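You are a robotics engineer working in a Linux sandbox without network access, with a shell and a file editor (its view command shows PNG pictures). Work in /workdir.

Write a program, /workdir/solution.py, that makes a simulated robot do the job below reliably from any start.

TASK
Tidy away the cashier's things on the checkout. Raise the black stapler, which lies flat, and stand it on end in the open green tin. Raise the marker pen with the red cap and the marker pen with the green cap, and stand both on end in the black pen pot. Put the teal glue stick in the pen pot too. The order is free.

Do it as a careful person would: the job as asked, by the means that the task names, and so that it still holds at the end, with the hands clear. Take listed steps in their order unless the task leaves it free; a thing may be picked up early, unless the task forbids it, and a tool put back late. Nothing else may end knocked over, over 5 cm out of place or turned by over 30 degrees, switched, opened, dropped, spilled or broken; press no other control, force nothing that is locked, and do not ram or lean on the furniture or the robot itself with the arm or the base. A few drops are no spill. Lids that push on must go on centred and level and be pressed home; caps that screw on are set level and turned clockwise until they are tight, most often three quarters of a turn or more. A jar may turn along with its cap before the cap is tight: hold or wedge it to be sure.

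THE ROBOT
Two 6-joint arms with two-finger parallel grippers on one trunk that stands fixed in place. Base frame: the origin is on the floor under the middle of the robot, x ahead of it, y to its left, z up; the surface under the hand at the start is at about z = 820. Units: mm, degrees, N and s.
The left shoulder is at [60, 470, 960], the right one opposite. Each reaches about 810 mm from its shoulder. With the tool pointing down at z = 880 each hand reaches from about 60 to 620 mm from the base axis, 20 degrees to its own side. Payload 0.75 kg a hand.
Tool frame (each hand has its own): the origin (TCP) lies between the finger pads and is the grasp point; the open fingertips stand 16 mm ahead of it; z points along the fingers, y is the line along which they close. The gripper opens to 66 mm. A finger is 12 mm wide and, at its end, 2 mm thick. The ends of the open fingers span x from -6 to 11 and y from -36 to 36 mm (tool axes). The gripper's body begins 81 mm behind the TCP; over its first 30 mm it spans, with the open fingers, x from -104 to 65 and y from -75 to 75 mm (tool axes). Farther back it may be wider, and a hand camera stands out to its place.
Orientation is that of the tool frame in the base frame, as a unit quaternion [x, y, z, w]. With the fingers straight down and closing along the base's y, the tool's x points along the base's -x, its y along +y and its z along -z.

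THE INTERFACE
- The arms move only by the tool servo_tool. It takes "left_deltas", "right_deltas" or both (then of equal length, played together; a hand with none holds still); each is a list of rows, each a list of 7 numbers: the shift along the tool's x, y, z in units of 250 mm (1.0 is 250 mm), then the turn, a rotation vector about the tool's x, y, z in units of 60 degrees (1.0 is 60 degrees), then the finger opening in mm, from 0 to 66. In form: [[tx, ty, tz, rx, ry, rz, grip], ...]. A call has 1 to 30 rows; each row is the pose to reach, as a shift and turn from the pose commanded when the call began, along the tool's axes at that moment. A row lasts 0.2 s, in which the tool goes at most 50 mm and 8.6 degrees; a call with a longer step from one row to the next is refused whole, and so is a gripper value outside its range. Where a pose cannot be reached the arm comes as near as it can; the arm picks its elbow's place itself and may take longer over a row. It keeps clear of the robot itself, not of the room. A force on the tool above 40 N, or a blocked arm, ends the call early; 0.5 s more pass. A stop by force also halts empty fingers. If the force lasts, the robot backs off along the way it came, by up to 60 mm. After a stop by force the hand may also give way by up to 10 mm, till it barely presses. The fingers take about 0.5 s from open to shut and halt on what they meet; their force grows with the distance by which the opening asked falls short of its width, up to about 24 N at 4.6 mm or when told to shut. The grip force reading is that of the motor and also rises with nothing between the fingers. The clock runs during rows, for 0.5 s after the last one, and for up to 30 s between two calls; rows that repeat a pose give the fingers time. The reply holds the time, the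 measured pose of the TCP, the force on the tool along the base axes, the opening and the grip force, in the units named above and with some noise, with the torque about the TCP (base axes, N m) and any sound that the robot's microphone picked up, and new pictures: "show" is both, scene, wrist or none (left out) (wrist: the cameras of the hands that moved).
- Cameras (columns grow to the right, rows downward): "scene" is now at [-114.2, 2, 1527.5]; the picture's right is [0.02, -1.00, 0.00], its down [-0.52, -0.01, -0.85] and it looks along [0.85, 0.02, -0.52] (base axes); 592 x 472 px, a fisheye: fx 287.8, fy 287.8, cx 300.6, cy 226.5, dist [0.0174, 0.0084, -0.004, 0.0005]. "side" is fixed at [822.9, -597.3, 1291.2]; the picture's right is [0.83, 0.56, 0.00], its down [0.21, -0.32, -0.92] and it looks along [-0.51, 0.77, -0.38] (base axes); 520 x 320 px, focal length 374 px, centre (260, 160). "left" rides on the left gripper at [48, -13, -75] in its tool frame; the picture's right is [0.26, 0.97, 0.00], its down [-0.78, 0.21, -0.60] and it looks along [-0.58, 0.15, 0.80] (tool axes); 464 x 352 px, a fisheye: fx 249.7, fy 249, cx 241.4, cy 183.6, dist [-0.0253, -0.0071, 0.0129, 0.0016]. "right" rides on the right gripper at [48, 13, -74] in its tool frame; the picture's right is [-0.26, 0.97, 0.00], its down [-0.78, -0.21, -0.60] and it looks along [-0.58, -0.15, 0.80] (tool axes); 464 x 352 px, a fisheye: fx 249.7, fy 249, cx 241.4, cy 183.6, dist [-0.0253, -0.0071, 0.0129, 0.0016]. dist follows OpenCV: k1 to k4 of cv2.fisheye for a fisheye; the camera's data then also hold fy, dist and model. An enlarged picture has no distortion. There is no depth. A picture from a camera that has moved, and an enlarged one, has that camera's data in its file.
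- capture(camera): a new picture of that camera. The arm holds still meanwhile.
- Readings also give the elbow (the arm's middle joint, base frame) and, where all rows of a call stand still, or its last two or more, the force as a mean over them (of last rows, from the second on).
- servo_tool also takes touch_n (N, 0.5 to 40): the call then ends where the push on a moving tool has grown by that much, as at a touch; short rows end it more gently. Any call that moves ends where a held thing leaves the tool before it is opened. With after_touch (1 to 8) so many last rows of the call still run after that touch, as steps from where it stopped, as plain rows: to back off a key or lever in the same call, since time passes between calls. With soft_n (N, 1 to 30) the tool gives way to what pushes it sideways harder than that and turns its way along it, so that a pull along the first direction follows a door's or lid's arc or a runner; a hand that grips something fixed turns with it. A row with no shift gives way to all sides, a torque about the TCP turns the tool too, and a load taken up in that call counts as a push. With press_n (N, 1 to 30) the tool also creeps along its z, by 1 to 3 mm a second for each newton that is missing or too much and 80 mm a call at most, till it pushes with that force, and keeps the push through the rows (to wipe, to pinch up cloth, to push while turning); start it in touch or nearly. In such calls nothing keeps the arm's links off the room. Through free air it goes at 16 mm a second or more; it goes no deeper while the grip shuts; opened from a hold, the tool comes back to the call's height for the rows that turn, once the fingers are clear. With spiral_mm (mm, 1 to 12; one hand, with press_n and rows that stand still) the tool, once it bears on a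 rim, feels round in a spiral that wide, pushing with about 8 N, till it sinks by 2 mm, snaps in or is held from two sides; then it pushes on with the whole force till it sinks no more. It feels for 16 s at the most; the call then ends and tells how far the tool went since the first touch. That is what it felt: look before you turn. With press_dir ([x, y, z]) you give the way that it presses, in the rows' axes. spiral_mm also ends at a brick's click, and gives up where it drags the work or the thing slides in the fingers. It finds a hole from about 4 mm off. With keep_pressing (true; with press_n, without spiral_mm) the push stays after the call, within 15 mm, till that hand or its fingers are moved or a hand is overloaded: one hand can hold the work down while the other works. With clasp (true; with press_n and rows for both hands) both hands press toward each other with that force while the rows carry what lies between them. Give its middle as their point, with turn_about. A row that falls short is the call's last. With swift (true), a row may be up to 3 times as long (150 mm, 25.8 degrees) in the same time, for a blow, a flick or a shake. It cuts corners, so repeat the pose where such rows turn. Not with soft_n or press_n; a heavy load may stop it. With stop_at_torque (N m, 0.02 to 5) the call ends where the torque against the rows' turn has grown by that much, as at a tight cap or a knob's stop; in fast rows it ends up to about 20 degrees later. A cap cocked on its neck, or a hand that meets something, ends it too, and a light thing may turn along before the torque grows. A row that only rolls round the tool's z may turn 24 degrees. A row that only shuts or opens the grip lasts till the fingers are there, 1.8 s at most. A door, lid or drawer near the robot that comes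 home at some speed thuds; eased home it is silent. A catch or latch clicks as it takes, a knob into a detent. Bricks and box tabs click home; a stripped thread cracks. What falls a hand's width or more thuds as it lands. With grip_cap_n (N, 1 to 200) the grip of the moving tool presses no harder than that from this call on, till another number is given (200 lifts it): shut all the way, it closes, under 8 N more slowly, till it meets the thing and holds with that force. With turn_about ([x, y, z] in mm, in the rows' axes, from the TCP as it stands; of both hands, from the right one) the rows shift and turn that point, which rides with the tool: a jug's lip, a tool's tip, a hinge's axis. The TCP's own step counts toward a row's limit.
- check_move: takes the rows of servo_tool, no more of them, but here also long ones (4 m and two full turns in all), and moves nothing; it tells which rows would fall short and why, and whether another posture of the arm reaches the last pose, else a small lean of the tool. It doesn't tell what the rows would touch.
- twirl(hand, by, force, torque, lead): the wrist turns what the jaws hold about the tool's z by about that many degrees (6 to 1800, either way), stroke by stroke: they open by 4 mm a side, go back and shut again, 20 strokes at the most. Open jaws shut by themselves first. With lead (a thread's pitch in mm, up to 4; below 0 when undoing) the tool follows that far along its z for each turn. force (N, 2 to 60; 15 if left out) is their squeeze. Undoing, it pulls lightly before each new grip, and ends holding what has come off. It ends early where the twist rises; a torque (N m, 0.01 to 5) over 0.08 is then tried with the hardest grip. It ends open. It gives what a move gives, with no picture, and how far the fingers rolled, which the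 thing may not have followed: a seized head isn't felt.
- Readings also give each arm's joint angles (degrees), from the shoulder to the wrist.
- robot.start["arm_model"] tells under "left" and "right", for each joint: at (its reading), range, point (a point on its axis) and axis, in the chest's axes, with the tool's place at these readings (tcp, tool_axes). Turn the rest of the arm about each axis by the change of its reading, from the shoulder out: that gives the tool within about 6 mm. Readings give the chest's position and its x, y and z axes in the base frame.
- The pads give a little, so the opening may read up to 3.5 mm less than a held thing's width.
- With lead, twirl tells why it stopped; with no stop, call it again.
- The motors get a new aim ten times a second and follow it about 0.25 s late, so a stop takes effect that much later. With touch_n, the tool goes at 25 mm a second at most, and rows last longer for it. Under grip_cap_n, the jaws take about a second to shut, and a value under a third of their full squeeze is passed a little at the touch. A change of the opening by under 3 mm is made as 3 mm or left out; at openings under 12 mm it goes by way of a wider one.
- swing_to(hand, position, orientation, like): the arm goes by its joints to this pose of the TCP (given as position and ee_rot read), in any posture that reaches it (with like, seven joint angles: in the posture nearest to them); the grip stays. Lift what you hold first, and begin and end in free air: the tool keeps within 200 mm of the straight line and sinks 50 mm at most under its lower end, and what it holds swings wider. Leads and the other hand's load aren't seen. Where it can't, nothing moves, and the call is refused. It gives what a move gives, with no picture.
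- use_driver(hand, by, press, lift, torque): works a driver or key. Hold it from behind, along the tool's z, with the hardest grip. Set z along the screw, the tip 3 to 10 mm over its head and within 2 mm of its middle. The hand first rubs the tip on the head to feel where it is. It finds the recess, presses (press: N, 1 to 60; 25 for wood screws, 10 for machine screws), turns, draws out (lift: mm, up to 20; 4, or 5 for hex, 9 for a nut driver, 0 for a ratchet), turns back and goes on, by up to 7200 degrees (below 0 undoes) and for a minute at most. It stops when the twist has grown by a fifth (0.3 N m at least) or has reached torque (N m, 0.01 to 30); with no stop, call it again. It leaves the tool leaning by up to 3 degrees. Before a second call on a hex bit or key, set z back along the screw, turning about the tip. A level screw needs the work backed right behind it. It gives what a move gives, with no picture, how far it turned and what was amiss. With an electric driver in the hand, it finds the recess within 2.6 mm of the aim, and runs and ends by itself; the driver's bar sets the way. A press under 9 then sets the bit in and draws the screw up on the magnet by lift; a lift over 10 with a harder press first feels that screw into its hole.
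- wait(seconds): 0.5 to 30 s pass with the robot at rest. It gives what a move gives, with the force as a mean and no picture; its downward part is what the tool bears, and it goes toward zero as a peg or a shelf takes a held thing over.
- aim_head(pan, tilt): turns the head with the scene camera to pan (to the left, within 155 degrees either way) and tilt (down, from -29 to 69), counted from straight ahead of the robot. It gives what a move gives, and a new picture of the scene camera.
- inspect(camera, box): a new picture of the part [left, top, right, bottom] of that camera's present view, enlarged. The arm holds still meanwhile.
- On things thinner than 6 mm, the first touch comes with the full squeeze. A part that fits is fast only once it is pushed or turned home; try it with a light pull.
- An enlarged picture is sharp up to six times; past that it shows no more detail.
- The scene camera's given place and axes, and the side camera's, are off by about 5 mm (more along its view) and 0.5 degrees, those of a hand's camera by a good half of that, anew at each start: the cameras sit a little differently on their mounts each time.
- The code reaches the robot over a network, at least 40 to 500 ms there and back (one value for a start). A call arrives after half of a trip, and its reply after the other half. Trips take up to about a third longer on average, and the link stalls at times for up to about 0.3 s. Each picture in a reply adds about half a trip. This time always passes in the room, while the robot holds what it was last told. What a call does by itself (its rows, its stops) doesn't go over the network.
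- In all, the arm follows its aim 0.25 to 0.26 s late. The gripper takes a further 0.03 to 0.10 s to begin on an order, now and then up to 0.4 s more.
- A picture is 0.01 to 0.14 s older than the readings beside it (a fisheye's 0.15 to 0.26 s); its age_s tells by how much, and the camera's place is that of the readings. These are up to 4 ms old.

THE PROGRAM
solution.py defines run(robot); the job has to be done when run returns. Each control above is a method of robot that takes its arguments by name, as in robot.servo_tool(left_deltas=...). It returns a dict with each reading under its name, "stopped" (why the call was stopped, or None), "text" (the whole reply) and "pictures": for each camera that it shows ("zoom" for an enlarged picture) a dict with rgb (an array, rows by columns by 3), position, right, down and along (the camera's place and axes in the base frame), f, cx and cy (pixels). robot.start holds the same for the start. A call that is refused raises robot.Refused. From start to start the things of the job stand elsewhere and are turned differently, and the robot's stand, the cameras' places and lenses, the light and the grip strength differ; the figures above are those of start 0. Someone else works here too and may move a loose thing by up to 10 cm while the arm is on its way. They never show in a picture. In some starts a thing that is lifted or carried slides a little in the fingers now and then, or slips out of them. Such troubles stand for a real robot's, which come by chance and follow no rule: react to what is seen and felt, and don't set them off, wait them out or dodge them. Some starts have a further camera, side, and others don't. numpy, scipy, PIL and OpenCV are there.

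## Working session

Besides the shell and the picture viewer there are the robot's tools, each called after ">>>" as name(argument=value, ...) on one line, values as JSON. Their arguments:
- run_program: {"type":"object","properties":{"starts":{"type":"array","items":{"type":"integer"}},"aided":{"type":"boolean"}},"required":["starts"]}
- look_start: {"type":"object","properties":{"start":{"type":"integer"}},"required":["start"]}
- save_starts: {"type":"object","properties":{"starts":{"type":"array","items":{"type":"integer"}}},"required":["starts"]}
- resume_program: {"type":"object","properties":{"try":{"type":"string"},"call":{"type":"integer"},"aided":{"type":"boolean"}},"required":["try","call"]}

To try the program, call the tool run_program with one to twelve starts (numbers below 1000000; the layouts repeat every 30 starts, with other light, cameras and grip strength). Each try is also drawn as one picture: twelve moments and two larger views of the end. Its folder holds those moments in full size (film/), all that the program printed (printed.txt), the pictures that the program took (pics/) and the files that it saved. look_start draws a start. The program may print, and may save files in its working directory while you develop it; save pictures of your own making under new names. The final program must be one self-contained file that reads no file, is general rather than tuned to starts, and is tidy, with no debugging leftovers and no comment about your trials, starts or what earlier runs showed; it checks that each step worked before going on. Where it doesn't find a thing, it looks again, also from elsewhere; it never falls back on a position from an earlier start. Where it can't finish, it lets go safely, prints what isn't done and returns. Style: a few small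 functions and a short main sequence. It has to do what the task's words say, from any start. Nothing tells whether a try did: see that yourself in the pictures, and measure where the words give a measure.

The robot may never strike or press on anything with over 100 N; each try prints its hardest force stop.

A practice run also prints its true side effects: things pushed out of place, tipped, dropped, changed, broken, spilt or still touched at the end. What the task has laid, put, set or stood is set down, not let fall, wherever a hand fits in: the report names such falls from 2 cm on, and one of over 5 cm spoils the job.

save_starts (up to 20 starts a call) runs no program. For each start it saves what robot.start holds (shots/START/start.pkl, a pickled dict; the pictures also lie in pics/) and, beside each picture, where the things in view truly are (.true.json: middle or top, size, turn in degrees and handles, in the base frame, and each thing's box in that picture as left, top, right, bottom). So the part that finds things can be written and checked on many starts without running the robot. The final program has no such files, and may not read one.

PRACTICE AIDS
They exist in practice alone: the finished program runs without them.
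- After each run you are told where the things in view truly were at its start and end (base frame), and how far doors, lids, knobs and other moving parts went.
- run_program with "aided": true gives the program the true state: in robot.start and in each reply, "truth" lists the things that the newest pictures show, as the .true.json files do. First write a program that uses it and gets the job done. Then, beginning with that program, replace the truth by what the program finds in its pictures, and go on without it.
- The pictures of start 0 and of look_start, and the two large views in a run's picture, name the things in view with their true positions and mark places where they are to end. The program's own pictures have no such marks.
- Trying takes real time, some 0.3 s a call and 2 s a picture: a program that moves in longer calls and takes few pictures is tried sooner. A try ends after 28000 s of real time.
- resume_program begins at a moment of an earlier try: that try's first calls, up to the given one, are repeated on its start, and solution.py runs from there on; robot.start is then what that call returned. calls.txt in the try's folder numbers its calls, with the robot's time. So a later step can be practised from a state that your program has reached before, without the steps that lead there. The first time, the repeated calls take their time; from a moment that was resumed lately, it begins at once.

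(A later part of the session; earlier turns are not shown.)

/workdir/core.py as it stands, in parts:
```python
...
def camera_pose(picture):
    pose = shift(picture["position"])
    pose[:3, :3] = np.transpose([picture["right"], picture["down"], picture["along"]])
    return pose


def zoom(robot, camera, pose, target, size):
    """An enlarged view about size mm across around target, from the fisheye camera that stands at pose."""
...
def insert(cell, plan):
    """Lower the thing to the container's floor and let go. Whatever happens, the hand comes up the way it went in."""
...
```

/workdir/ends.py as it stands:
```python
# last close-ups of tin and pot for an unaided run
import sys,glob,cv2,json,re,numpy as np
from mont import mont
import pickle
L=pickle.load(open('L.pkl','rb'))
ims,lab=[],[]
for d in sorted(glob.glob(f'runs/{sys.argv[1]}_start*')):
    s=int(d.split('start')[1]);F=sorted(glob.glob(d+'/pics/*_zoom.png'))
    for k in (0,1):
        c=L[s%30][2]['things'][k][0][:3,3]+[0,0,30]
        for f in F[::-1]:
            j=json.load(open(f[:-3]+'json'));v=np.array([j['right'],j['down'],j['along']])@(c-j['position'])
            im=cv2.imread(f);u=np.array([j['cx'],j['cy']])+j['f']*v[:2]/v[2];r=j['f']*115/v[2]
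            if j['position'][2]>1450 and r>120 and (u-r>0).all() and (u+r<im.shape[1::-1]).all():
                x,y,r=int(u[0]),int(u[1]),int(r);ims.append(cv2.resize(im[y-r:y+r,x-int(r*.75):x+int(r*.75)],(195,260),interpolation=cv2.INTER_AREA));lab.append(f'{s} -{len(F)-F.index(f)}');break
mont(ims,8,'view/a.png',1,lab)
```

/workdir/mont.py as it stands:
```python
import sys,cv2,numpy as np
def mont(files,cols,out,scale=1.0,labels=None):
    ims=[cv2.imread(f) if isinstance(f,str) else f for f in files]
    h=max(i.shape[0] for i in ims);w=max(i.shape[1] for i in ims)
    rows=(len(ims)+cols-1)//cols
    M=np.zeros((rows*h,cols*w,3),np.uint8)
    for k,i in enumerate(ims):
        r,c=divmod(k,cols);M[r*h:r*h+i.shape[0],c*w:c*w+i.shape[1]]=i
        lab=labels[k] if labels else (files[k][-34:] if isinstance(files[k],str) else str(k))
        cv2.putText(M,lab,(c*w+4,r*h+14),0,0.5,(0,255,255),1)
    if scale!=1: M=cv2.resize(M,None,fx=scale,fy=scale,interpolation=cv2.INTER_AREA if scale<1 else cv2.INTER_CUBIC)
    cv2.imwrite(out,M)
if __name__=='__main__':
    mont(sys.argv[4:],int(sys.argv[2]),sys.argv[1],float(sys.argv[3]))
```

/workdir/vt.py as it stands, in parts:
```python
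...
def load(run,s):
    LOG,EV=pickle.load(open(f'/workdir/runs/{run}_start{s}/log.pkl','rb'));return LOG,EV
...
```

View /workdir/view/a.png

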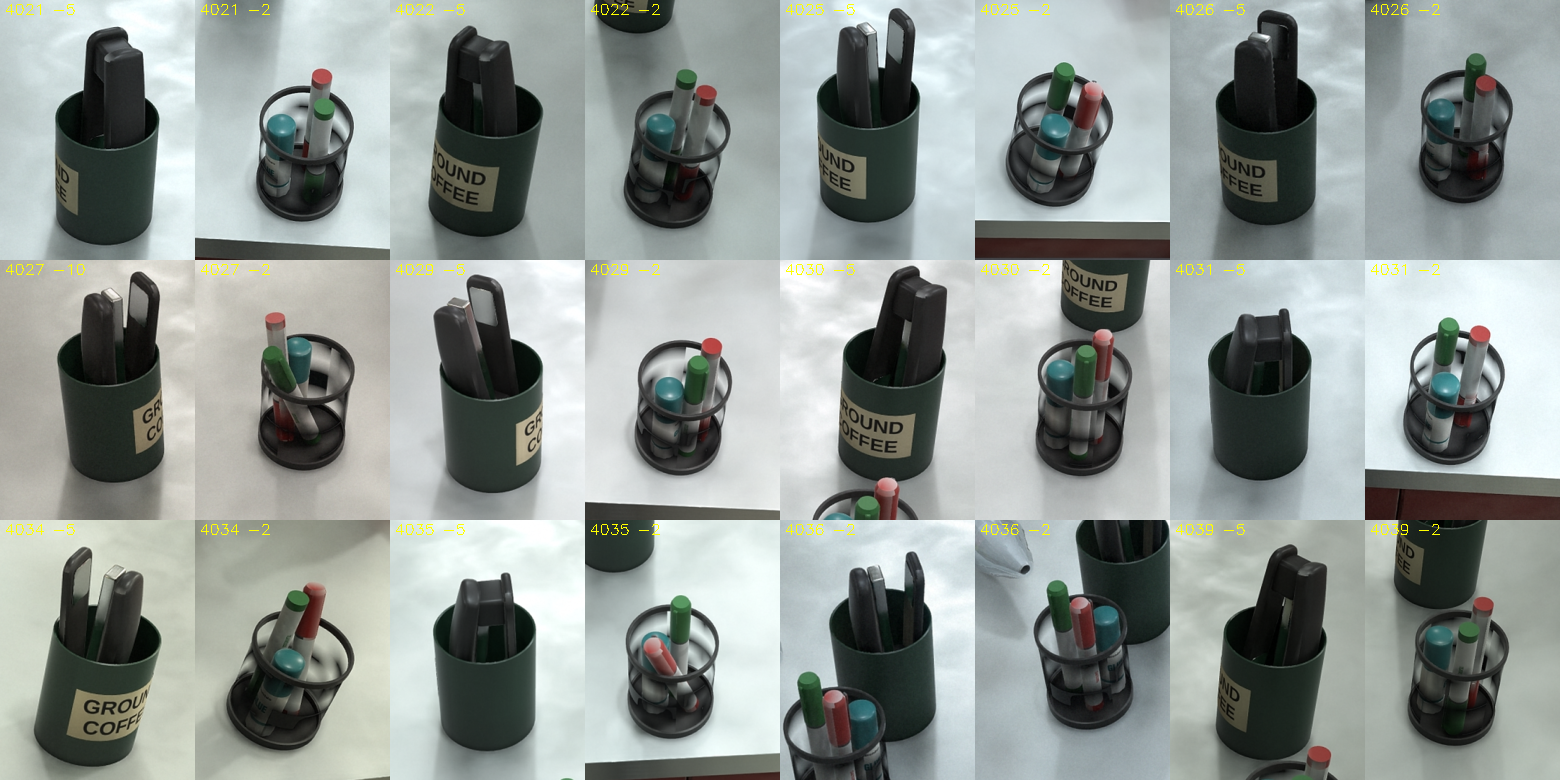

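>>> run_program(starts=[7040,7041,7043,7044,7047,7049,7020,7023,7028,7032,7042,7048], aided=false)

```text
start 7040: the program ran to its end; ended at 401 s after 254 calls; force stops 0; side effects: none; picture: runs/026_start7040/film.png
truly, at the start (base frame, mm): stapler middle [462.0, 69.0, 836.0], turned 76.0 degrees; marker pen middle [308.0, 167.0, 829.0], turned -135.0 degrees; pot of pens top [409.0, -79.0, 824.0], turned -107.0 degrees; marker pen middle [440.0, -270.0, 829.0], turned 61.0 degrees; glue stick middle [552.0, -260.0, 868.0], turned 99.0 degrees; pen pot middle [409.0, -79.0, 869.0], turned -107.0 degrees; stapler arm middle [462.0, 70.0, 861.0], turned to -0.0 degrees (shut 0.0, open 9.0); coffee tin middle [586.0, -54.0, 875.0], turned 162.0 degrees
truly, at the end (base frame, mm): stapler middle [579.0, -39.0, 921.0], turned -26.0 degrees; grounds tin top [567.0, -42.0, 824.0], turned 170.0 degrees; marker pen middle [428.0, -94.0, 892.0], turned -23.0 degrees; pot of pens top [408.0, -80.0, 824.0], turned -108.0 degrees; marker pen middle [395.0, -77.0, 891.0], turned 115.0 degrees; glue stick middle [422.0, -62.0, 872.0], turned 126.0 degrees; snowman figure middle [609.0, 492.0, 987.0], turned 3.0 degrees; shoe polish jar middle [577.0, 372.0, 857.0], turned 3.0 degrees
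truly, parts that move: stapler arm turns from 0 (shut) to 9 (open) degrees: -0 at the start, -0 to -0 on the way, -0 at the end; checkout first door turns from 0 (shut) to 100 (open) degrees: 0 at the start, 0 to 0 on the way, 0 at the end; checkout second drawer slides from 0 (shut) to 640 (open) mm: 0 at the start, 0 to 0 on the way, 0 at the end

start 7041: the program ran to its end; ended at 341 s after 238 calls; force stops 0; side effects: none; picture: runs/026_start7041/film.png
truly, at the start (base frame, mm): stapler middle [447.0, 58.0, 836.0], turned -160.0 degrees; marker pen middle [371.0, 255.0, 829.0], turned -175.0 degrees; pot of pens top [281.0, -155.0, 824.0], turned -78.0 degrees; marker pen middle [429.0, -309.0, 829.0], turned -6.0 degrees; glue stick middle [538.0, -301.0, 868.0], turned 140.0 degrees; pen pot middle [281.0, -155.0, 869.0], turned -78.0 degrees; stapler arm middle [446.0, 58.0, 861.0], turned to -0.0 degrees (shut 0.0, open 9.0); coffee tin middle [549.0, -115.0, 875.0], turned 169.0 degrees; pepper sauce bottle middle [587.0, -381.0, 902.0], turned -94.0 degrees
truly, at the end (base frame, mm): stapler middle [548.0, -98.0, 925.0], turned 149.0 degrees; marker pen middle [266.0, -156.0, 891.0], turned -88.0 degrees; pot of pens top [279.0, -154.0, 824.0], turned -78.0 degrees; marker pen middle [285.0, -167.0, 891.0], turned 101.0 degrees; glue stick middle [276.0, -131.0, 872.0], turned -68.0 degrees; tea box middle [549.0, -499.0, 860.0], turned -82.0 degrees; food tin middle [521.0, -627.0, 875.0], turned -74.0 degrees; pen pot middle [279.0, -154.0, 869.0], turned -78.0 degrees; pepper sauce bottle middle [587.0, -381.0, 902.0], turned -94.0 degrees; snowman figure middle [656.0, 500.0, 987.0], turned -4.0 degrees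; shoe polish jar middle [610.0, 385.0, 857.0], turned -4.0 degrees
truly, parts that move: stapler arm turns from 0 (shut) to 9 (open) degrees: -0 at the start, -0 to -0 on the way, -0 at the end; checkout second drawer slides from 0 (shut) to 640 (open) mm: 0 at the start, 0 to 0 on the way, 0 at the end; checkout first door turns from 0 (shut) to 100 (open) degrees: 0 at the start, 0 to 0 on the way, 0 at the end
Setback: the red marker is not where it was.

start 7043: the program ran to its end; ended at 395 s after 208 calls; force stops 0; side effects: none; picture: runs/026_start7043/film.png
truly, at the start (base frame, mm): stapler middle [323.0, 408.0, 836.0], turned 65.0 degrees; grounds tin top [625.0, 313.0, 824.0], turned -49.0 degrees; marker pen middle [365.0, 627.0, 829.0], turned 85.0 degrees; pot of pens top [358.0, 199.0, 824.0], turned 109.0 degrees; marker pen middle [593.0, 198.0, 829.0], turned -170.0 degrees; glue stick middle [459.0, -58.0, 868.0], turned 62.0 degrees; stapler arm middle [324.0, 409.0, 861.0], turned to -0.0 degrees (shut 0.0, open 9.0); pen pot middle [358.0, 199.0, 869.0], turned 109.0 degrees; coffee tin middle [625.0, 313.0, 875.0], turned -49.0 degrees
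truly, at the end (base frame, mm): stapler middle [642.0, 305.0, 926.0], turned 152.0 degrees; grounds tin top [626.0, 313.0, 824.0], turned -49.0 degrees; marker pen middle [380.0, 214.0, 897.0], turned -97.0 degrees; pot of pens top [357.0, 201.0, 824.0], turned 108.0 degrees; marker pen middle [343.0, 205.0, 891.0], turned -131.0 degrees; glue stick middle [360.0, 178.0, 872.0], turned 42.0 degrees; pen pot middle [357.0, 201.0, 869.0], turned 108.0 degrees; stapler arm middle [624.0, 323.0, 928.0], turned to -0.0 degrees (shut 0.0, open 9.0)
truly, parts that move: stapler arm turns from 0 (shut) to 9 (open) degrees: -0 at the start, -0 to -0 on the way, -0 at the end; checkout first door turns from 0 (shut) to 100 (open) degrees: 0 at the start, 0 to 0 on the way, 0 at the end; checkout second drawer slides from 0 (shut) to 640 (open) mm: 0 at the start, 0 to 0 on the way, 0 at the end

start 7044: the program ran to its end; ended at 358 s after 219 calls; force stops 0; side effects: none; picture: runs/026_start7044/film.png
truly, at the start (base frame, mm): stapler middle [470.0, 105.0, 836.0], turned 38.0 degrees; marker pen middle [462.0, 278.0, 829.0], turned -27.0 degrees; pot of pens top [326.0, -105.0, 824.0], turned 110.0 degrees; marker pen middle [606.0, -138.0, 829.0], turned 7.0 degrees; glue stick middle [368.0, -204.0, 868.0], turned 58.0 degrees; pen pot middle [326.0, -105.0, 869.0], turned 110.0 degrees; stapler arm middle [471.0, 105.0, 861.0], turned to -0.0 degrees (shut 0.0, open 9.0); coffee tin middle [477.0, -54.0, 875.0], turned 173.0 degrees; pepper sauce bottle middle [610.0, -336.0, 902.0], turned -93.0 degrees
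truly, at the end (base frame, mm): stapler middle [466.0, -60.0, 925.0], turned 149.0 degrees; marker pen middle [296.0, -108.0, 891.0], turned -116.0 degrees; pot of pens top [319.0, -101.0, 824.0], turned 114.0 degrees; marker pen middle [327.0, -106.0, 891.0], turned 117.0 degrees; glue stick middle [309.0, -79.0, 872.0], turned 75.0 degrees; food tin middle [547.0, -583.0, 875.0], turned -73.0 degrees; tea box middle [573.0, -454.0, 860.0], turned -81.0 degrees; snowman figure middle [666.0, 545.0, 987.0], turned -3.0 degrees; food tin middle [562.0, -684.0, 875.0], turned -93.0 degrees; pepper sauce bottle middle [610.0, -336.0, 902.0], turned -93.0 degrees
truly, parts that move: stapler arm turns from 0 (shut) to 9 (open) degrees: -0 at the start, -0 to -0 on the way, -0 at the end; checkout second drawer slides from 0 (shut) to 640 (open) mm: 0 at the start, 0 to 0 on the way, 0 at the end

start 7047: the program ran to its end; ended at 366 s after 215 calls; force stops 0; side effects: none; picture: runs/026_start7047/film.png
truly, at the start (base frame, mm): stapler middle [443.0, 86.0, 836.0], turned -7.0 degrees; marker pen middle [376.0, 344.0, 829.0], turned -22.0 degrees; pot of pens top [376.0, 8.0, 824.0], turned 100.0 degrees; marker pen middle [493.0, -126.0, 829.0], turned -14.0 degrees; glue stick middle [476.0, -303.0, 868.0], turned 92.0 degrees; stapler arm middle [444.0, 86.0, 861.0], turned to -0.0 degrees (shut 0.0, open 9.0); pen pot middle [376.0, 8.0, 869.0], turned 100.0 degrees; coffee tin middle [584.0, -29.0, 875.0], turned -33.0 degrees
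truly, at the end (base frame, mm): stapler middle [586.0, -46.0, 925.0], turned -131.0 degrees; marker pen middle [384.0, 0.0, 891.0], turned -94.0 degrees; pot of pens top [371.0, 7.0, 824.0], turned 99.0 degrees; marker pen middle [355.0, 8.0, 891.0], turned 120.0 degrees; glue stick middle [378.0, 30.0, 872.0], turned 122.0 degrees; food tin middle [570.0, -565.0, 875.0], turned -74.0 degrees; tea box middle [600.0, -437.0, 860.0], turned -82.0 degrees
truly, parts that move: stapler arm turns from 0 (shut) to 9 (open) degrees: -0 at the start, -0 to -0 on the way, -0 at the end; checkout second drawer slides from 0 (shut) to 640 (open) mm: 0 at the start, 0 to 0 on the way, 0 at the end; checkout first door turns from 0 (shut) to 100 (open) degrees: 0 at the start, 0 to 0 on the way, 0 at the end

start 7049: the program ran to its end; ended at 340 s after 232 calls; force stops 0; side effects: none; picture: runs/026_start7049/film.png
truly, at the start (base frame, mm): stapler middle [359.0, 101.0, 836.0], turned 109.0 degrees; grounds tin top [671.0, -98.0, 824.0], turned 36.0 degrees; marker pen middle [489.0, 272.0, 829.0], turned 12.0 degrees; pot of pens top [426.0, -85.0, 824.0], turned 171.0 degrees; marker pen middle [597.0, -243.0, 829.0], turned 170.0 degrees; glue stick middle [462.0, -199.0, 868.0], turned 115.0 degrees; stapler arm middle [359.0, 102.0, 861.0], turned to -0.0 degrees (shut 0.0, open 9.0); pen pot middle [426.0, -85.0, 869.0], turned 171.0 degrees; pepper sauce bottle middle [605.0, -350.0, 902.0], turned -95.0 degrees; tea box middle [564.0, -467.0, 860.0], turned -83.0 degrees; coffee tin middle [671.0, -98.0, 875.0], turned 36.0 degrees
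truly, at the end (base frame, mm): stapler middle [682.0, -81.0, 926.0], turned -156.0 degrees; grounds tin top [671.0, -97.0, 824.0], turned 36.0 degrees; marker pen middle [407.0, -87.0, 891.0], turned -87.0 degrees; pot of pens top [421.0, -85.0, 824.0], turned 170.0 degrees; marker pen middle [432.0, -90.0, 891.0], turned 84.0 degrees; glue stick middle [421.0, -62.0, 872.0], turned 130.0 degrees; food tin middle [533.0, -595.0, 875.0], turned -75.0 degrees; tea box middle [564.0, -467.0, 860.0], turned -83.0 degrees; pepper sauce bottle middle [605.0, -350.0, 902.0], turned -95.0 degrees; food tin middle [544.0, -696.0, 875.0], turned -95.0 degrees
truly, parts that move: stapler arm turns from 0 (shut) to 9 (open) degrees: -0 at the start, -0 to -0 on the way, -0 at the end; checkout second drawer slides from 0 (shut) to 640 (open) mm: 0 at the start, 0 to 0 on the way, 0 at the end; checkout first door turns from 0 (shut) to 100 (open) degrees: 0 at the start, 0 to 0 on the way, 0 at the end

start 7020: the program ran to its end; ended at 413 s after 253 calls; force stops 0; side effects: none; picture: runs/026_start7020/film.png
truly, at the start (base frame, mm): stapler middle [484.0, 264.0, 836.0], turned 57.0 degrees; marker pen middle [370.0, 255.0, 829.0], turned -82.0 degrees; pot of pens top [436.0, -7.0, 824.0], turned 14.0 degrees; marker pen middle [591.0, -138.0, 829.0], turned -95.0 degrees; glue stick middle [432.0, -165.0, 868.0], turned -113.0 degrees; pen pot middle [436.0, -7.0, 869.0], turned 14.0 degrees; stapler arm middle [485.0, 265.0, 861.0], turned to -0.0 degrees (shut 0.0, open 9.0); coffee tin middle [590.0, 9.0, 875.0], turned -69.0 degrees
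truly, at the end (base frame, mm): stapler middle [590.0, -9.0, 926.0], turned 106.0 degrees; marker pen middle [444.0, -17.0, 892.0], turned -48.0 degrees; pot of pens top [433.0, -7.0, 824.0], turned 14.0 degrees; marker pen middle [418.0, -9.0, 891.0], turned 77.0 degrees; glue stick middle [436.0, 16.0, 872.0], turned -109.0 degrees; snowman figure middle [628.0, 585.0, 987.0], turned 1.0 degrees; food tin middle [592.0, -549.0, 875.0], turned -69.0 degrees; shoe polish jar middle [593.0, 467.0, 857.0], turned 1.0 degrees; tea box middle [609.0, -418.0, 860.0], turned -77.0 degrees
truly, parts that move: stapler arm turns from 0 (shut) to 9 (open) degrees: -0 at the start, -0 to -0 on the way, -0 at the end; checkout second drawer slides from 0 (shut) to 640 (open) mm: 0 at the start, 0 to 0 on the way, 0 at the end; checkout first door turns from 0 (shut) to 100 (open) degrees: 0 at the start, 0 to 0 on the way, 0 at the end
Setback: stopped in row 6 (left hand): the held thing left the tool.

start 7023: the program ran to its end; ended at 401 s after 210 calls; force stops 0; side effects: none; picture: runs/026_start7023/film.png
truly, at the start (base frame, mm): stapler middle [465.0, 331.0, 836.0], turned 85.0 degrees; marker pen middle [315.0, 381.0, 829.0], turned -47.0 degrees; pot of pens top [381.0, -36.0, 824.0], turned 96.0 degrees; marker pen middle [525.0, -56.0, 829.0], turned -139.0 degrees; glue stick middle [580.0, -187.0, 868.0], turned -107.0 degrees; pen pot middle [381.0, -36.0, 869.0], turned 96.0 degrees; stapler arm middle [465.0, 332.0, 861.0], turned to -0.0 degrees (shut 0.0, open 9.0); coffee tin middle [567.0, 71.0, 875.0], turned 77.0 degrees
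truly, at the end (base frame, mm): stapler middle [581.0, 60.0, 926.0], turned 179.0 degrees; marker pen middle [360.0, -39.0, 891.0], turned -105.0 degrees; pot of pens top [381.0, -35.0, 824.0], turned 96.0 degrees; marker pen middle [395.0, -54.0, 892.0], turned -28.0 degrees; glue stick middle [377.0, -15.0, 872.0], turned 22.0 degrees; snowman figure middle [603.0, 636.0, 987.0], turned 3.0 degrees; shoe polish jar middle [572.0, 516.0, 857.0], turned 3.0 degrees; food tin middle [609.0, -499.0, 875.0], turned -67.0 degrees
truly, parts that move: stapler arm turns from 0 (shut) to 9 (open) degrees: -0 at the start, -0 to -0 on the way, -0 at the end; checkout second drawer slides from 0 (shut) to 640 (open) mm: 0 at the start, 0 to 0 on the way, 0 at the end; checkout first door turns from 0 (shut) to 100 (open) degrees: 0 at the start, 0 to 0 on the way, 0 at the end

start 7028: the program ran to its end; ended at 359 s after 216 calls; force stops 0; side effects: none; picture: runs/026_start7028/film.png
truly, at the start (base frame, mm): stapler middle [380.0, 66.0, 836.0], turned -3.0 degrees; grounds tin top [555.0, -4.0, 824.0], turned -4.0 degrees; marker pen middle [323.0, 329.0, 829.0], turned -118.0 degrees; pot of pens top [338.0, -139.0, 824.0], turned 175.0 degrees; marker pen middle [634.0, -152.0, 829.0], turned 117.0 degrees; glue stick middle [496.0, -286.0, 868.0], turned -74.0 degrees; stapler arm middle [382.0, 65.0, 861.0], turned to -0.0 degrees (shut 0.0, open 9.0); pen pot middle [338.0, -139.0, 869.0], turned 175.0 degrees; coffee tin middle [555.0, -4.0, 875.0], turned -4.0 degrees; pepper sauce bottle middle [641.0, -290.0, 902.0], turned -89.0 degrees
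truly, at the end (base frame, mm): stapler middle [561.0, -25.0, 926.0], turned 114.0 degrees; grounds tin top [556.0, -5.0, 824.0], turned -3.0 degrees; marker pen middle [329.0, -160.0, 892.0], turned -17.0 degrees; pot of pens top [341.0, -141.0, 824.0], turned 175.0 degrees; marker pen middle [350.0, -156.0, 890.0], turned -71.0 degrees; glue stick middle [324.0, -125.0, 872.0], turned 118.0 degrees; snowman figure middle [632.0, 594.0, 987.0], turned 1.0 degrees; food tin middle [596.0, -540.0, 875.0], turned -69.0 degrees; shoe polish jar middle [597.0, 475.0, 857.0], turned 1.0 degrees; pen pot middle [341.0, -141.0, 869.0], turned 175.0 degrees; tea box middle [613.0, -410.0, 860.0], turned -77.0 degrees
truly, parts that move: stapler arm turns from 0 (shut) to 9 (open) degrees: -0 at the start, -0 to -0 on the way, -0 at the end; checkout first door turns from 0 (shut) to 100 (open) degrees: 0 at the start, 0 to 0 on the way, 0 at the end; checkout second drawer slides from 0 (shut) to 640 (open) mm: 0 at the start, 0 to 0 on the way, 0 at the end

start 7032: the program ran to its end; ended at 547 s after 310 calls; force stops 3, the hardest at 40 N; side effects: none; picture: runs/026_start7032/film.png
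truly, at the start (base frame, mm): stapler middle [359.0, 62.0, 836.0], turned 24.0 degrees; grounds tin top [654.0, -76.0, 824.0], turned -130.0 degrees; marker pen middle [414.0, 280.0, 829.0], turned 109.0 degrees; pot of pens top [329.0, -69.0, 824.0], turned 31.0 degrees; marker pen middle [449.0, -145.0, 829.0], turned 63.0 degrees; glue stick middle [380.0, -377.0, 868.0], turned 154.0 degrees; stapler arm middle [360.0, 62.0, 861.0], turned to -0.0 degrees (shut 0.0, open 9.0); pen pot middle [329.0, -69.0, 869.0], turned 31.0 degrees; pepper sauce bottle middle [590.0, -373.0, 902.0], turned -95.0 degrees
truly, at the end (base frame, mm): stapler middle [652.0, -59.0, 927.0], turned -44.0 degrees; grounds tin top [654.0, -76.0, 824.0], turned -130.0 degrees; marker pen middle [314.0, -71.0, 891.0], turned -92.0 degrees; pot of pens top [331.0, -64.0, 824.0], turned 29.0 degrees; marker pen middle [340.0, -78.0, 891.0], turned 117.0 degrees; glue stick middle [332.0, -42.0, 872.0], turned 156.0 degrees; food tin middle [518.0, -618.0, 875.0], turned -75.0 degrees; tea box middle [550.0, -490.0, 860.0], turned -83.0 degrees; pepper sauce bottle middle [590.0, -373.0, 902.0], turned -95.0 degrees; food tin middle [529.0, -719.0, 875.0], turned -95.0 degrees; snowman figure middle [681.0, 505.0, 987.0], turned -5.0 degrees
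truly, parts that move: stapler arm turns from 0 (shut) to 9 (open) degrees: -0 at the start, -0 to 1.3 on the way, -0 at the end; checkout first door turns from 0 (shut) to 100 (open) degrees: 0 at the start, 0 to 0 on the way, 0 at the end; checkout second drawer slides from 0 (shut) to 640 (open) mm: 0 at the start, 0 to 0 on the way, 0 at the end
Setback: stopped in row 4 (right hand): the force on the tool passed its limit at 40 N (the readings are from after the stop).
Setback: stopped in row 5 (right hand): the force on the tool passed its limit at 40 N (the readings are from after the stop).
Setback: stopped in row 5 (right hand): the force on the tool passed its limit at 40 N (the readings are from after the stop).

start 7042: the program ran to its end; ended at 604 s after 330 calls; force stops 0; side effects: none; picture: runs/026_start7042/film.png
truly, at the start (base frame, mm): stapler middle [411.0, 58.0, 836.0], turned 106.0 degrees; grounds tin top [609.0, -70.0, 824.0], turned 154.0 degrees; marker pen middle [574.0, 293.0, 829.0], turned 97.0 degrees; pot of pens top [447.0, -85.0, 824.0], turned 95.0 degrees; marker pen middle [631.0, -248.0, 829.0], turned 116.0 degrees; glue stick middle [467.0, -342.0, 868.0], turned 169.0 degrees; stapler arm middle [411.0, 59.0, 861.0], turned to -0.0 degrees (shut 0.0, open 9.0); pen pot middle [447.0, -85.0, 869.0], turned 95.0 degrees; coffee tin middle [609.0, -70.0, 875.0], turned 154.0 degrees
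truly, at the end (base frame, mm): stapler middle [609.0, -53.0, 926.0], turned -60.0 degrees; grounds tin top [609.0, -70.0, 824.0], turned 155.0 degrees; marker pen middle [459.0, -97.0, 891.0], turned -76.0 degrees; pot of pens top [449.0, -88.0, 824.0], turned 98.0 degrees; marker pen middle [426.0, -90.0, 892.0], turned -165.0 degrees; glue stick middle [456.0, -66.0, 872.0], turned 172.0 degrees
truly, parts that move: stapler arm turns from 0 (shut) to 9 (open) degrees: -0 at the start, -0 to 0.3 on the way, -0 at the end; checkout first door turns from 0 (shut) to 100 (open) degrees: 0 at the start, 0 to 0 on the way, 0 at the end; checkout second drawer slides from 0 (shut) to 640 (open) mm: 0 at the start, 0 to 0 on the way, 0 at the end
Setback: the stapler is not where it was.
Setback: the green marker stops short of the floor.
Setback: the green marker stops short of the floor.

start 7048: the program ran to its end; ended at 398 s after 222 calls; force stops 0; side effects: none; picture: runs/026_start7048/film.png
truly, at the start (base frame, mm): stapler middle [332.0, -76.0, 836.0], turned 103.0 degrees; marker pen middle [376.0, 83.0, 829.0], turned -74.0 degrees; pot of pens top [453.0, -295.0, 824.0], turned -124.0 degrees; marker pen middle [511.0, -485.0, 829.0], turned 84.0 degrees; glue stick middle [430.0, -497.0, 868.0], turned -5.0 degrees; pen pot middle [453.0, -295.0, 869.0], turned -124.0 degrees; snowman figure middle [706.0, 321.0, 987.0], turned -6.0 degrees; stapler arm middle [331.0, -75.0, 861.0], turned to -0.0 degrees (shut 0.0, open 9.0); pepper sauce bottle middle [608.0, -557.0, 902.0], turned -96.0 degrees; coffee tin middle [658.0, -256.0, 875.0], turned -173.0 degrees; shoe polish jar middle [656.0, 207.0, 857.0], turned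 -6.0 degrees
truly, at the end (base frame, mm): stapler middle [659.0, -240.0, 927.0], turned -53.0 degrees; marker pen middle [455.0, -309.0, 892.0], turned 87.0 degrees; pot of pens top [450.0, -294.0, 824.0], turned -123.0 degrees; marker pen middle [433.0, -294.0, 891.0], turned 112.0 degrees; glue stick middle [462.0, -274.0, 872.0], turned 27.0 degrees; pen pot middle [450.0, -294.0, 869.0], turned -123.0 degrees; pepper sauce bottle middle [608.0, -557.0, 902.0], turned -96.0 degrees
truly, parts that move: stapler arm turns from 0 (shut) to 9 (open) degrees: -0 at the start, -0 to -0 on the way, -0 at the end; checkout first door turns from 0 (shut) to 100 (open) degrees: 0 at the start, 0 to 0 on the way, 0 at the end; checkout second drawer slides from 0 (shut) to 640 (open) mm: 0 at the start, 0 to 0 on the way, 0 at the end
```

```bash
cd /workdir; python3 ends.py 026
```

```text
(no output)
```

View /workdir/view/a.png

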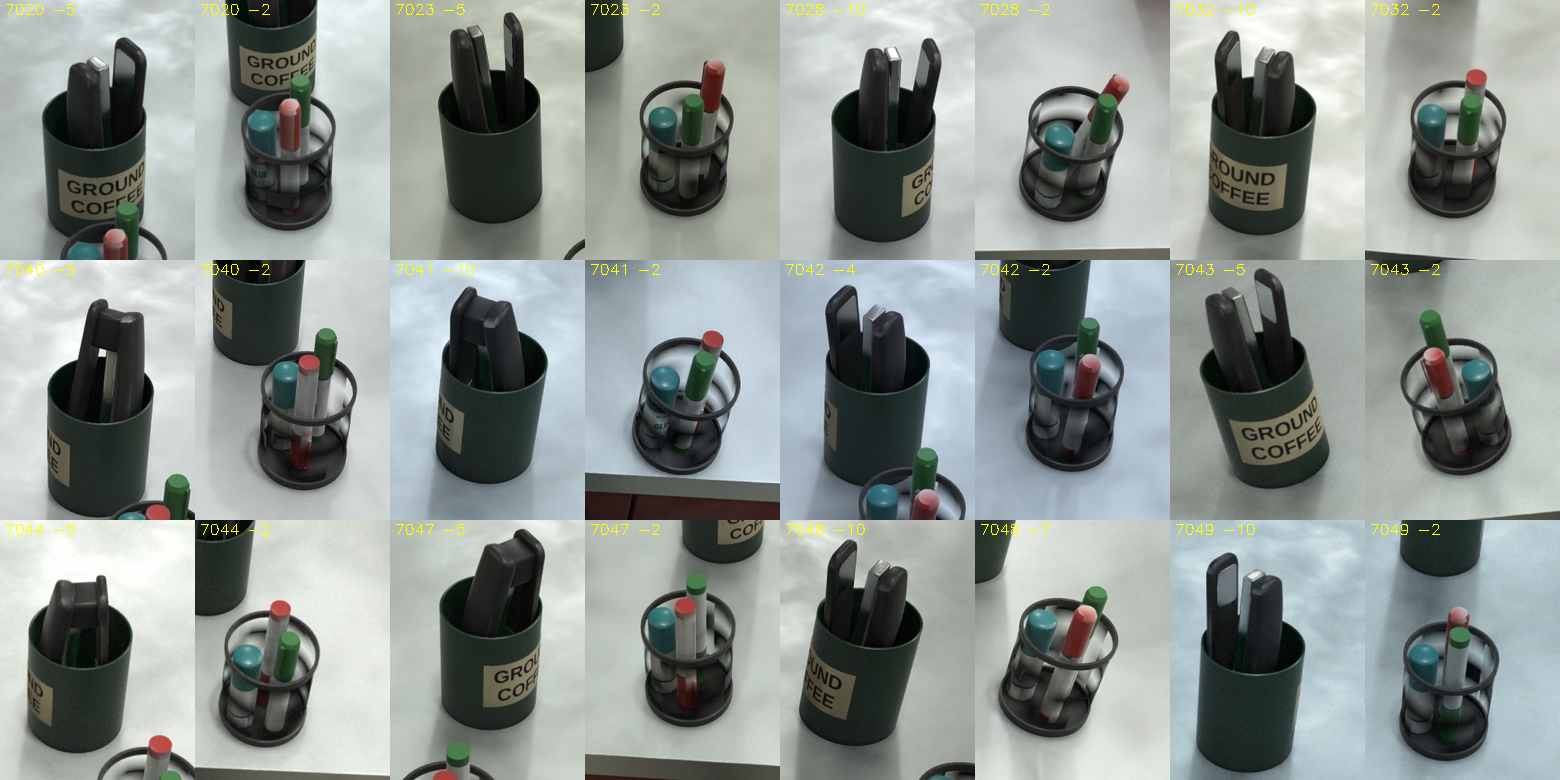

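```bash
cd /workdir; cat > /tmp/tin.py <<'EOF'
import sys; sys.path.insert(0,'/workdir')
import glob,cv2,json,numpy as np
from mont import mont
F=sorted(glob.glob('runs/026_start7040/pics/*_zoom.png'));c=np.array([586,-54,960.]);ims=[];lab=[]
J=[json.load(open(f[:-3]+'json')) for f in F]
for f,j in zip(F,J):
    v=np.array([j['right'],j['down'],j['along']])@(c-j['position']);im=cv2.imread(f)
    u=np.array([j['cx'],j['cy']])+j['f']*v[:2]/v[2]
    if abs(u/im.shape[1::-1]-.5).max()<0.22 and j['f']/v[2]>0.8 and j['position'][2]>1200: ims.append(cv2.resize(im,(260,260),interpolation=cv2.INTER_AREA));lab.append(f[-12:-9])
print(lab);mont(ims[:15],5,'view/a.png',1,lab)
EOF
python3 /tmp/tin.py
```

```text
['005', '057', '086', '087', '094', '095', '107', '117', '119', '121', '124', '171', '173', '226', '228', '284', '286']
```

View /workdir/view/a.png

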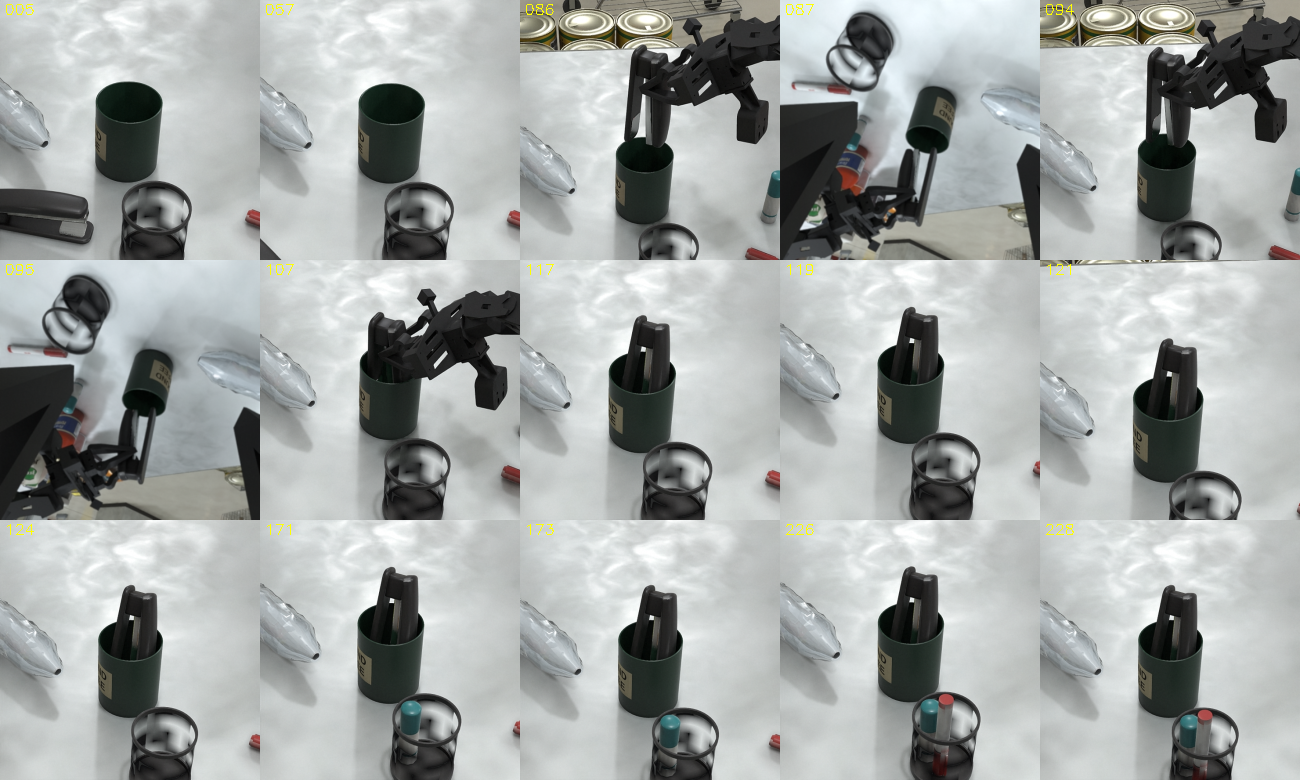

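```bash
cd /workdir; cp solution.py final_v7.py; sed -n 76,100p runs/026_start7040/calls.txt | tr '\n' ';'; cat > solution.py <<'EOF'
import numpy as np
def run(robot):
    s=robot.start
    print(s.get('right_position'),s.get('right_ee_rot'),s.get('right_gripper_width'),s.get('right_joint angles'))
    robot.inspect(camera='scene',box=[270,150,380,260])
    robot.inspect(camera='left',box=[130,0,350,220])
EOF
```

```text
76 130.7 s servo_tool;77 130.9 s inspect;78 131.3 s inspect;79 134.2 s servo_tool;80 135.9 s servo_tool;81 137.8 s servo_tool;82 139.1 s servo_tool;83 140.0 s servo_tool;84 140.9 s servo_tool;85 142.4 s servo_tool;86 143.6 s servo_tool;87 144.4 s servo_tool;88 144.6 s inspect;89 146.8 s servo_tool;90 150.1 s servo_tool;91 154.7 s servo_tool;92 156.4 s servo_tool;93 157.4 s swing_to;94 161.7 s servo_tool;95 162.6 s swing_to;96 162.8 s inspect;97 163.7 s inspect;98 164.1 s inspect;99 164.8 s inspect;100 165.6 s inspect;
```

>>> resume_program(try="026_start7040", call=89)

```text
start 7040: the program ran to its end; ended at 148 s after 2 calls; force stops 0; side effects: stapler is still touched; picture: runs/027_start7040/film.png
truly, at the start (base frame, mm): stapler middle [462.0, 69.0, 836.0], turned 76.0 degrees; marker pen middle [308.0, 167.0, 829.0], turned -135.0 degrees; pot of pens top [409.0, -79.0, 824.0], turned -107.0 degrees; marker pen middle [440.0, -270.0, 829.0], turned 61.0 degrees; glue stick middle [552.0, -260.0, 868.0], turned 99.0 degrees; pen pot middle [409.0, -79.0, 869.0], turned -107.0 degrees; stapler arm middle [462.0, 70.0, 861.0], turned to -0.0 degrees (shut 0.0, open 9.0); coffee tin middle [586.0, -54.0, 875.0], turned 162.0 degrees
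truly, at the end (base frame, mm): stapler middle [586.0, -40.0, 925.0], turned 154.0 degrees; marker pen middle [367.0, 221.0, 829.0], turned -135.0 degrees; pot of pens top [409.0, -79.0, 824.0], turned -107.0 degrees; marker pen middle [440.0, -270.0, 829.0], turned 61.0 degrees; glue stick middle [552.0, -260.0, 868.0], turned 99.0 degrees; stapler arm middle [577.0, -63.0, 926.0], turned to -0.0 degrees (shut 0.0, open 9.0); coffee tin middle [586.0, -54.0, 875.0], turned 162.0 degrees; pen pot middle [409.0, -79.0, 869.0], turned -107.0 degrees; produce bag roll middle [700.0, 164.0, 856.0], turned 41.0 degrees; pepper sauce bottle middle [642.0, -391.0, 902.0], turned -87.0 degrees; shoe polish jar middle [577.0, 372.0, 857.0], turned 3.0 degrees; checkout second drawer middle [572.0, -419.0, 687.0], slid to 0.0 (shut 0.0, open 640.0)
truly, parts that move: stapler arm turns from 0 (shut) to 9 (open) degrees: -0 at the start, -0 to -0 on the way, -0 at the end; checkout first door turns from 0 (shut) to 100 (open) degrees: 0 at the start, 0 to 0 on the way, 0 at the end; checkout second drawer slides from 0 (shut) to 640 (open) mm: 0 at the start, 0 to 0 on the way, 0 at the end
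[586.6, -57.6, 952.4] [0.772, 0.458, 0.389, -0.207] 46.3 [32.0, 39.0, 0.0, 66.7, 41.8, 32.1, 123.0]
```

>>> resume_program(try="026_start7040", call=90)

```text
start 7040: the program ran to its end; ended at 151 s after 2 calls; force stops 0; side effects: none; picture: runs/028_start7040/film.png
truly, at the start (base frame, mm): stapler middle [462.0, 69.0, 836.0], turned 76.0 degrees; marker pen middle [308.0, 167.0, 829.0], turned -135.0 degrees; pot of pens top [409.0, -79.0, 824.0], turned -107.0 degrees; marker pen middle [440.0, -270.0, 829.0], turned 61.0 degrees; glue stick middle [552.0, -260.0, 868.0], turned 99.0 degrees; pen pot middle [409.0, -79.0, 869.0], turned -107.0 degrees; stapler arm middle [462.0, 70.0, 861.0], turned to -0.0 degrees (shut 0.0, open 9.0); coffee tin middle [586.0, -54.0, 875.0], turned 162.0 degrees
truly, at the end (base frame, mm): stapler middle [579.0, -39.0, 921.0], turned -26.0 degrees; grounds tin top [567.0, -42.0, 824.0], turned 170.0 degrees; marker pen middle [367.0, 221.0, 829.0], turned -135.0 degrees; pot of pens top [409.0, -79.0, 824.0], turned -107.0 degrees; marker pen middle [440.0, -270.0, 829.0], turned 61.0 degrees; glue stick middle [552.0, -260.0, 868.0], turned 99.0 degrees; stapler arm middle [570.0, -62.0, 921.0], turned to -0.0 degrees (shut 0.0, open 9.0); coffee tin middle [567.0, -42.0, 875.0], turned 170.0 degrees; pen pot middle [409.0, -79.0, 869.0], turned -107.0 degrees; produce bag roll middle [700.0, 164.0, 856.0], turned 41.0 degrees; pepper sauce bottle middle [642.0, -391.0, 902.0], turned -87.0 degrees; shoe polish jar middle [577.0, 372.0, 857.0], turned 3.0 degrees
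truly, parts that move: stapler arm turns from 0 (shut) to 9 (open) degrees: -0 at the start, -0 to -0 on the way, -0 at the end; checkout second drawer slides from 0 (shut) to 640 (open) mm: 0 at the start, 0 to 0 on the way, 0 at the end
[572.0, -83.0, 1060.3] [0.775, 0.456, 0.387, -0.205] 46.3 [30.5, 29.3, 0.0, 62.4, 31.7, 44.5, 135.5]
```

```bash
cd /workdir; cat > rt.py <<'EOF'

def run(robot):
    s=robot.start
    R=Rotation.from_quat(s['right_ee_rot']).as_matrix()
    robot.start['pictures']={c:robot.capture(camera=c)['pictures'][c] for c in ('scene','left')}
    P={c:camera_pose(p) for c,p in robot.start['pictures'].items()}
    d=R.T@np.array([-16,-27,122.])/15/250
    for k in range(6):
        for c in P: zoom(robot,c,P[c],np.array([586,-54,950.]),300)
        if k<5:
            r=robot.servo_tool(right_deltas=[[*(d*i),0,0,0,46.3] for i in (1,2,3)],show='wrist');print(r['right_position'],r['right_wrist_force'])
EOF
cat core.py rt.py > solution.py
```

```text
(no output)
```

>>> resume_program(try="026_start7040", call=89)

```text
start 7040: the program ran to its end; ended at 158 s after 19 calls; force stops 0; side effects: none; picture: runs/029_start7040/film.png
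truly, at the start (base frame, mm): stapler middle [462.0, 69.0, 836.0], turned 76.0 degrees; marker pen middle [308.0, 167.0, 829.0], turned -135.0 degrees; pot of pens top [409.0, -79.0, 824.0], turned -107.0 degrees; marker pen middle [440.0, -270.0, 829.0], turned 61.0 degrees; glue stick middle [552.0, -260.0, 868.0], turned 99.0 degrees; pen pot middle [409.0, -79.0, 869.0], turned -107.0 degrees; stapler arm middle [462.0, 70.0, 861.0], turned to -0.0 degrees (shut 0.0, open 9.0); coffee tin middle [586.0, -54.0, 875.0], turned 162.0 degrees
truly, at the end (base frame, mm): stapler middle [578.0, -40.0, 924.0], turned 162.0 degrees; marker pen middle [367.0, 221.0, 829.0], turned -135.0 degrees; pot of pens top [409.0, -79.0, 824.0], turned -107.0 degrees; marker pen middle [440.0, -270.0, 829.0], turned 61.0 degrees; glue stick middle [552.0, -260.0, 868.0], turned 99.0 degrees; stapler arm middle [569.0, -63.0, 925.0], turned to -0.0 degrees (shut 0.0, open 9.0); coffee tin middle [586.0, -54.0, 875.0], turned 162.0 degrees; pen pot middle [409.0, -79.0, 869.0], turned -107.0 degrees; produce bag roll middle [700.0, 164.0, 856.0], turned 41.0 degrees; pepper sauce bottle middle [642.0, -391.0, 902.0], turned -87.0 degrees; shoe polish jar middle [577.0, 372.0, 857.0], turned 3.0 degrees
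truly, parts that move: stapler arm turns from 0 (shut) to 9 (open) degrees: -0 at the start, -0 to -0 on the way, -0 at the end; checkout second drawer slides from 0 (shut) to 640 (open) mm: 0 at the start, 0 to 0 on the way, 0 at the end
[584.3, -63.5, 946.4] [20.0, 14.4, -4.2]
[580.8, -69.7, 967.9] [10.0, 6.7, -6.0]
[576.3, -74.1, 990.2] [-0.4, 1.3, -8.6]
[573.9, -79.3, 1015.9] [-0.4, 1.7, -8.7]
[571.5, -83.7, 1040.3] [0.7, 0.6, -9.0]
```

```bash
cd /workdir; python3 - <<'EOF'
import glob,cv2
from mont import mont
Z=sorted(glob.glob('runs/029_start7040/pics/*_zoom.png'))[-12:];W=sorted(glob.glob('runs/029_start7040/pics/*_right.png'))[-5:]
F=Z[0:8:2]+Z[1:8:2]
mont([cv2.resize(cv2.imread(f),(350,350),interpolation=cv2.INTER_AREA) for f in F],4,'view/a.png',1,[f[-12:-4] for f in F])
im=cv2.imread('view/a.png');cv2.imwrite('view/a.png',(255*(im/255)**0.6).astype('uint8'))
EOF
```

```text
(no output)
```

View /workdir/view/a.png

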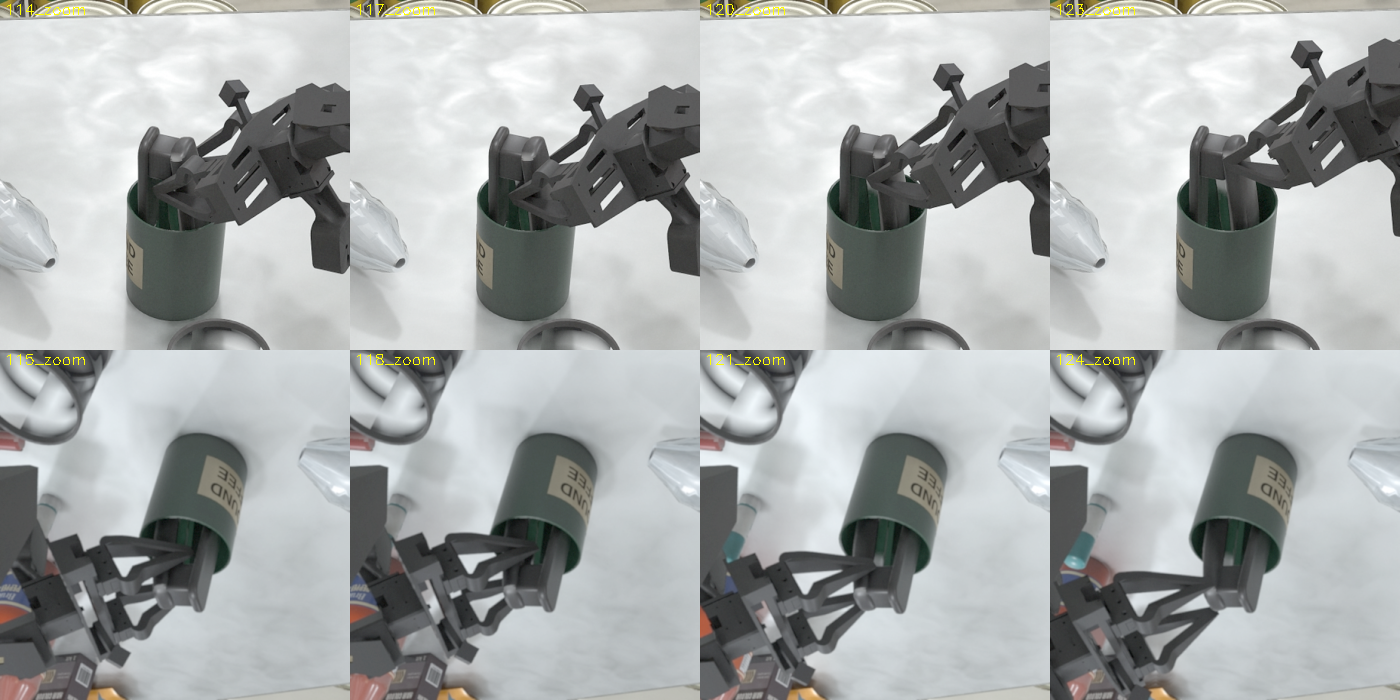

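```bash
cd /workdir; cp final_v7.py solution.py; cat > ret.py <<'EOF'
# container shift between the look before release and the next survey; and the clearance for wider jaws
from vt import *
import re,os
rows=[]
for d in sorted(glob.glob('runs/02[0-4]_start*')):
    run,s=re.match(r'runs/(\d+)_start(\d+)',d).groups();LOG,EV=load(run,s)
    def pos(names,idx):
        for i in idx:
            for t in LOG[i]['truth'] or []:
                if t['name'] in names: return np.array(t.get('centre',t.get('top'))[:2],float)
    for i,e in enumerate(LOG):
        k=[k for k in e['kw'] if k.endswith('_deltas')]
        if k and LOG[i-1]['name']=='inspect' and LOG[i-1]['kw']['camera']=='scene' and LOG[i-2]['name']=='servo_tool' and len(e['kw'][k[0]])==3 and abs(np.array(e['kw'][k[0]])[:,:6]).max()<1e-6:
            w=e['kw'][k[0]][0][6];n=('coffee tin','grounds tin') if w>41 else ('pen pot','pot of pens')
            a,b=pos(n,[i-1]),pos(n,range(i+3,min(i+14,len(LOG))))
            if a is not None and b is not None: rows.append((n[0],run,s,round(w),np.linalg.norm(a-b)))
for n in 'coffee tin','pen pot':
    r=[x for x in rows if x[0]==n];print(n,len(r),[(x[1],x[2],x[3],round(x[4])) for x in r if x[4]>2.5])
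EOF
python3 ret.py
```

```text
coffee tin 26 []
pen pot 177 [('020', '42', 36, 5), ('020', '42', 31, 3), ('020', '49', 35, 4), ('020', '50', 36, 3), ('020', '52', 36, 4), ('020', '64', 36, 3), ('020', '67', 36, 3), ('020', '68', 37, 5), ('021', '118', 36, 3), ('021', '79', 36, 4), ('021', '84', 36, 5), ('022', '101', 35, 3), ('022', '105', 37, 4), ('022', '106', 36, 3), ('022', '108', 36, 3), ('022', '93', 36, 3), ('022', '95', 36, 4), ('022', '99', 36, 4), ('023', '111', 36, 5), ('023', '116', 36, 3), ('023', '138', 26, 5), ('024', '102', 36, 3), ('024', '150', 36, 4), ('024', '158', 36, 3), ('024', '162', 36, 5), ('024', '168', 36, 4), ('024', '172', 36, 5)]
```

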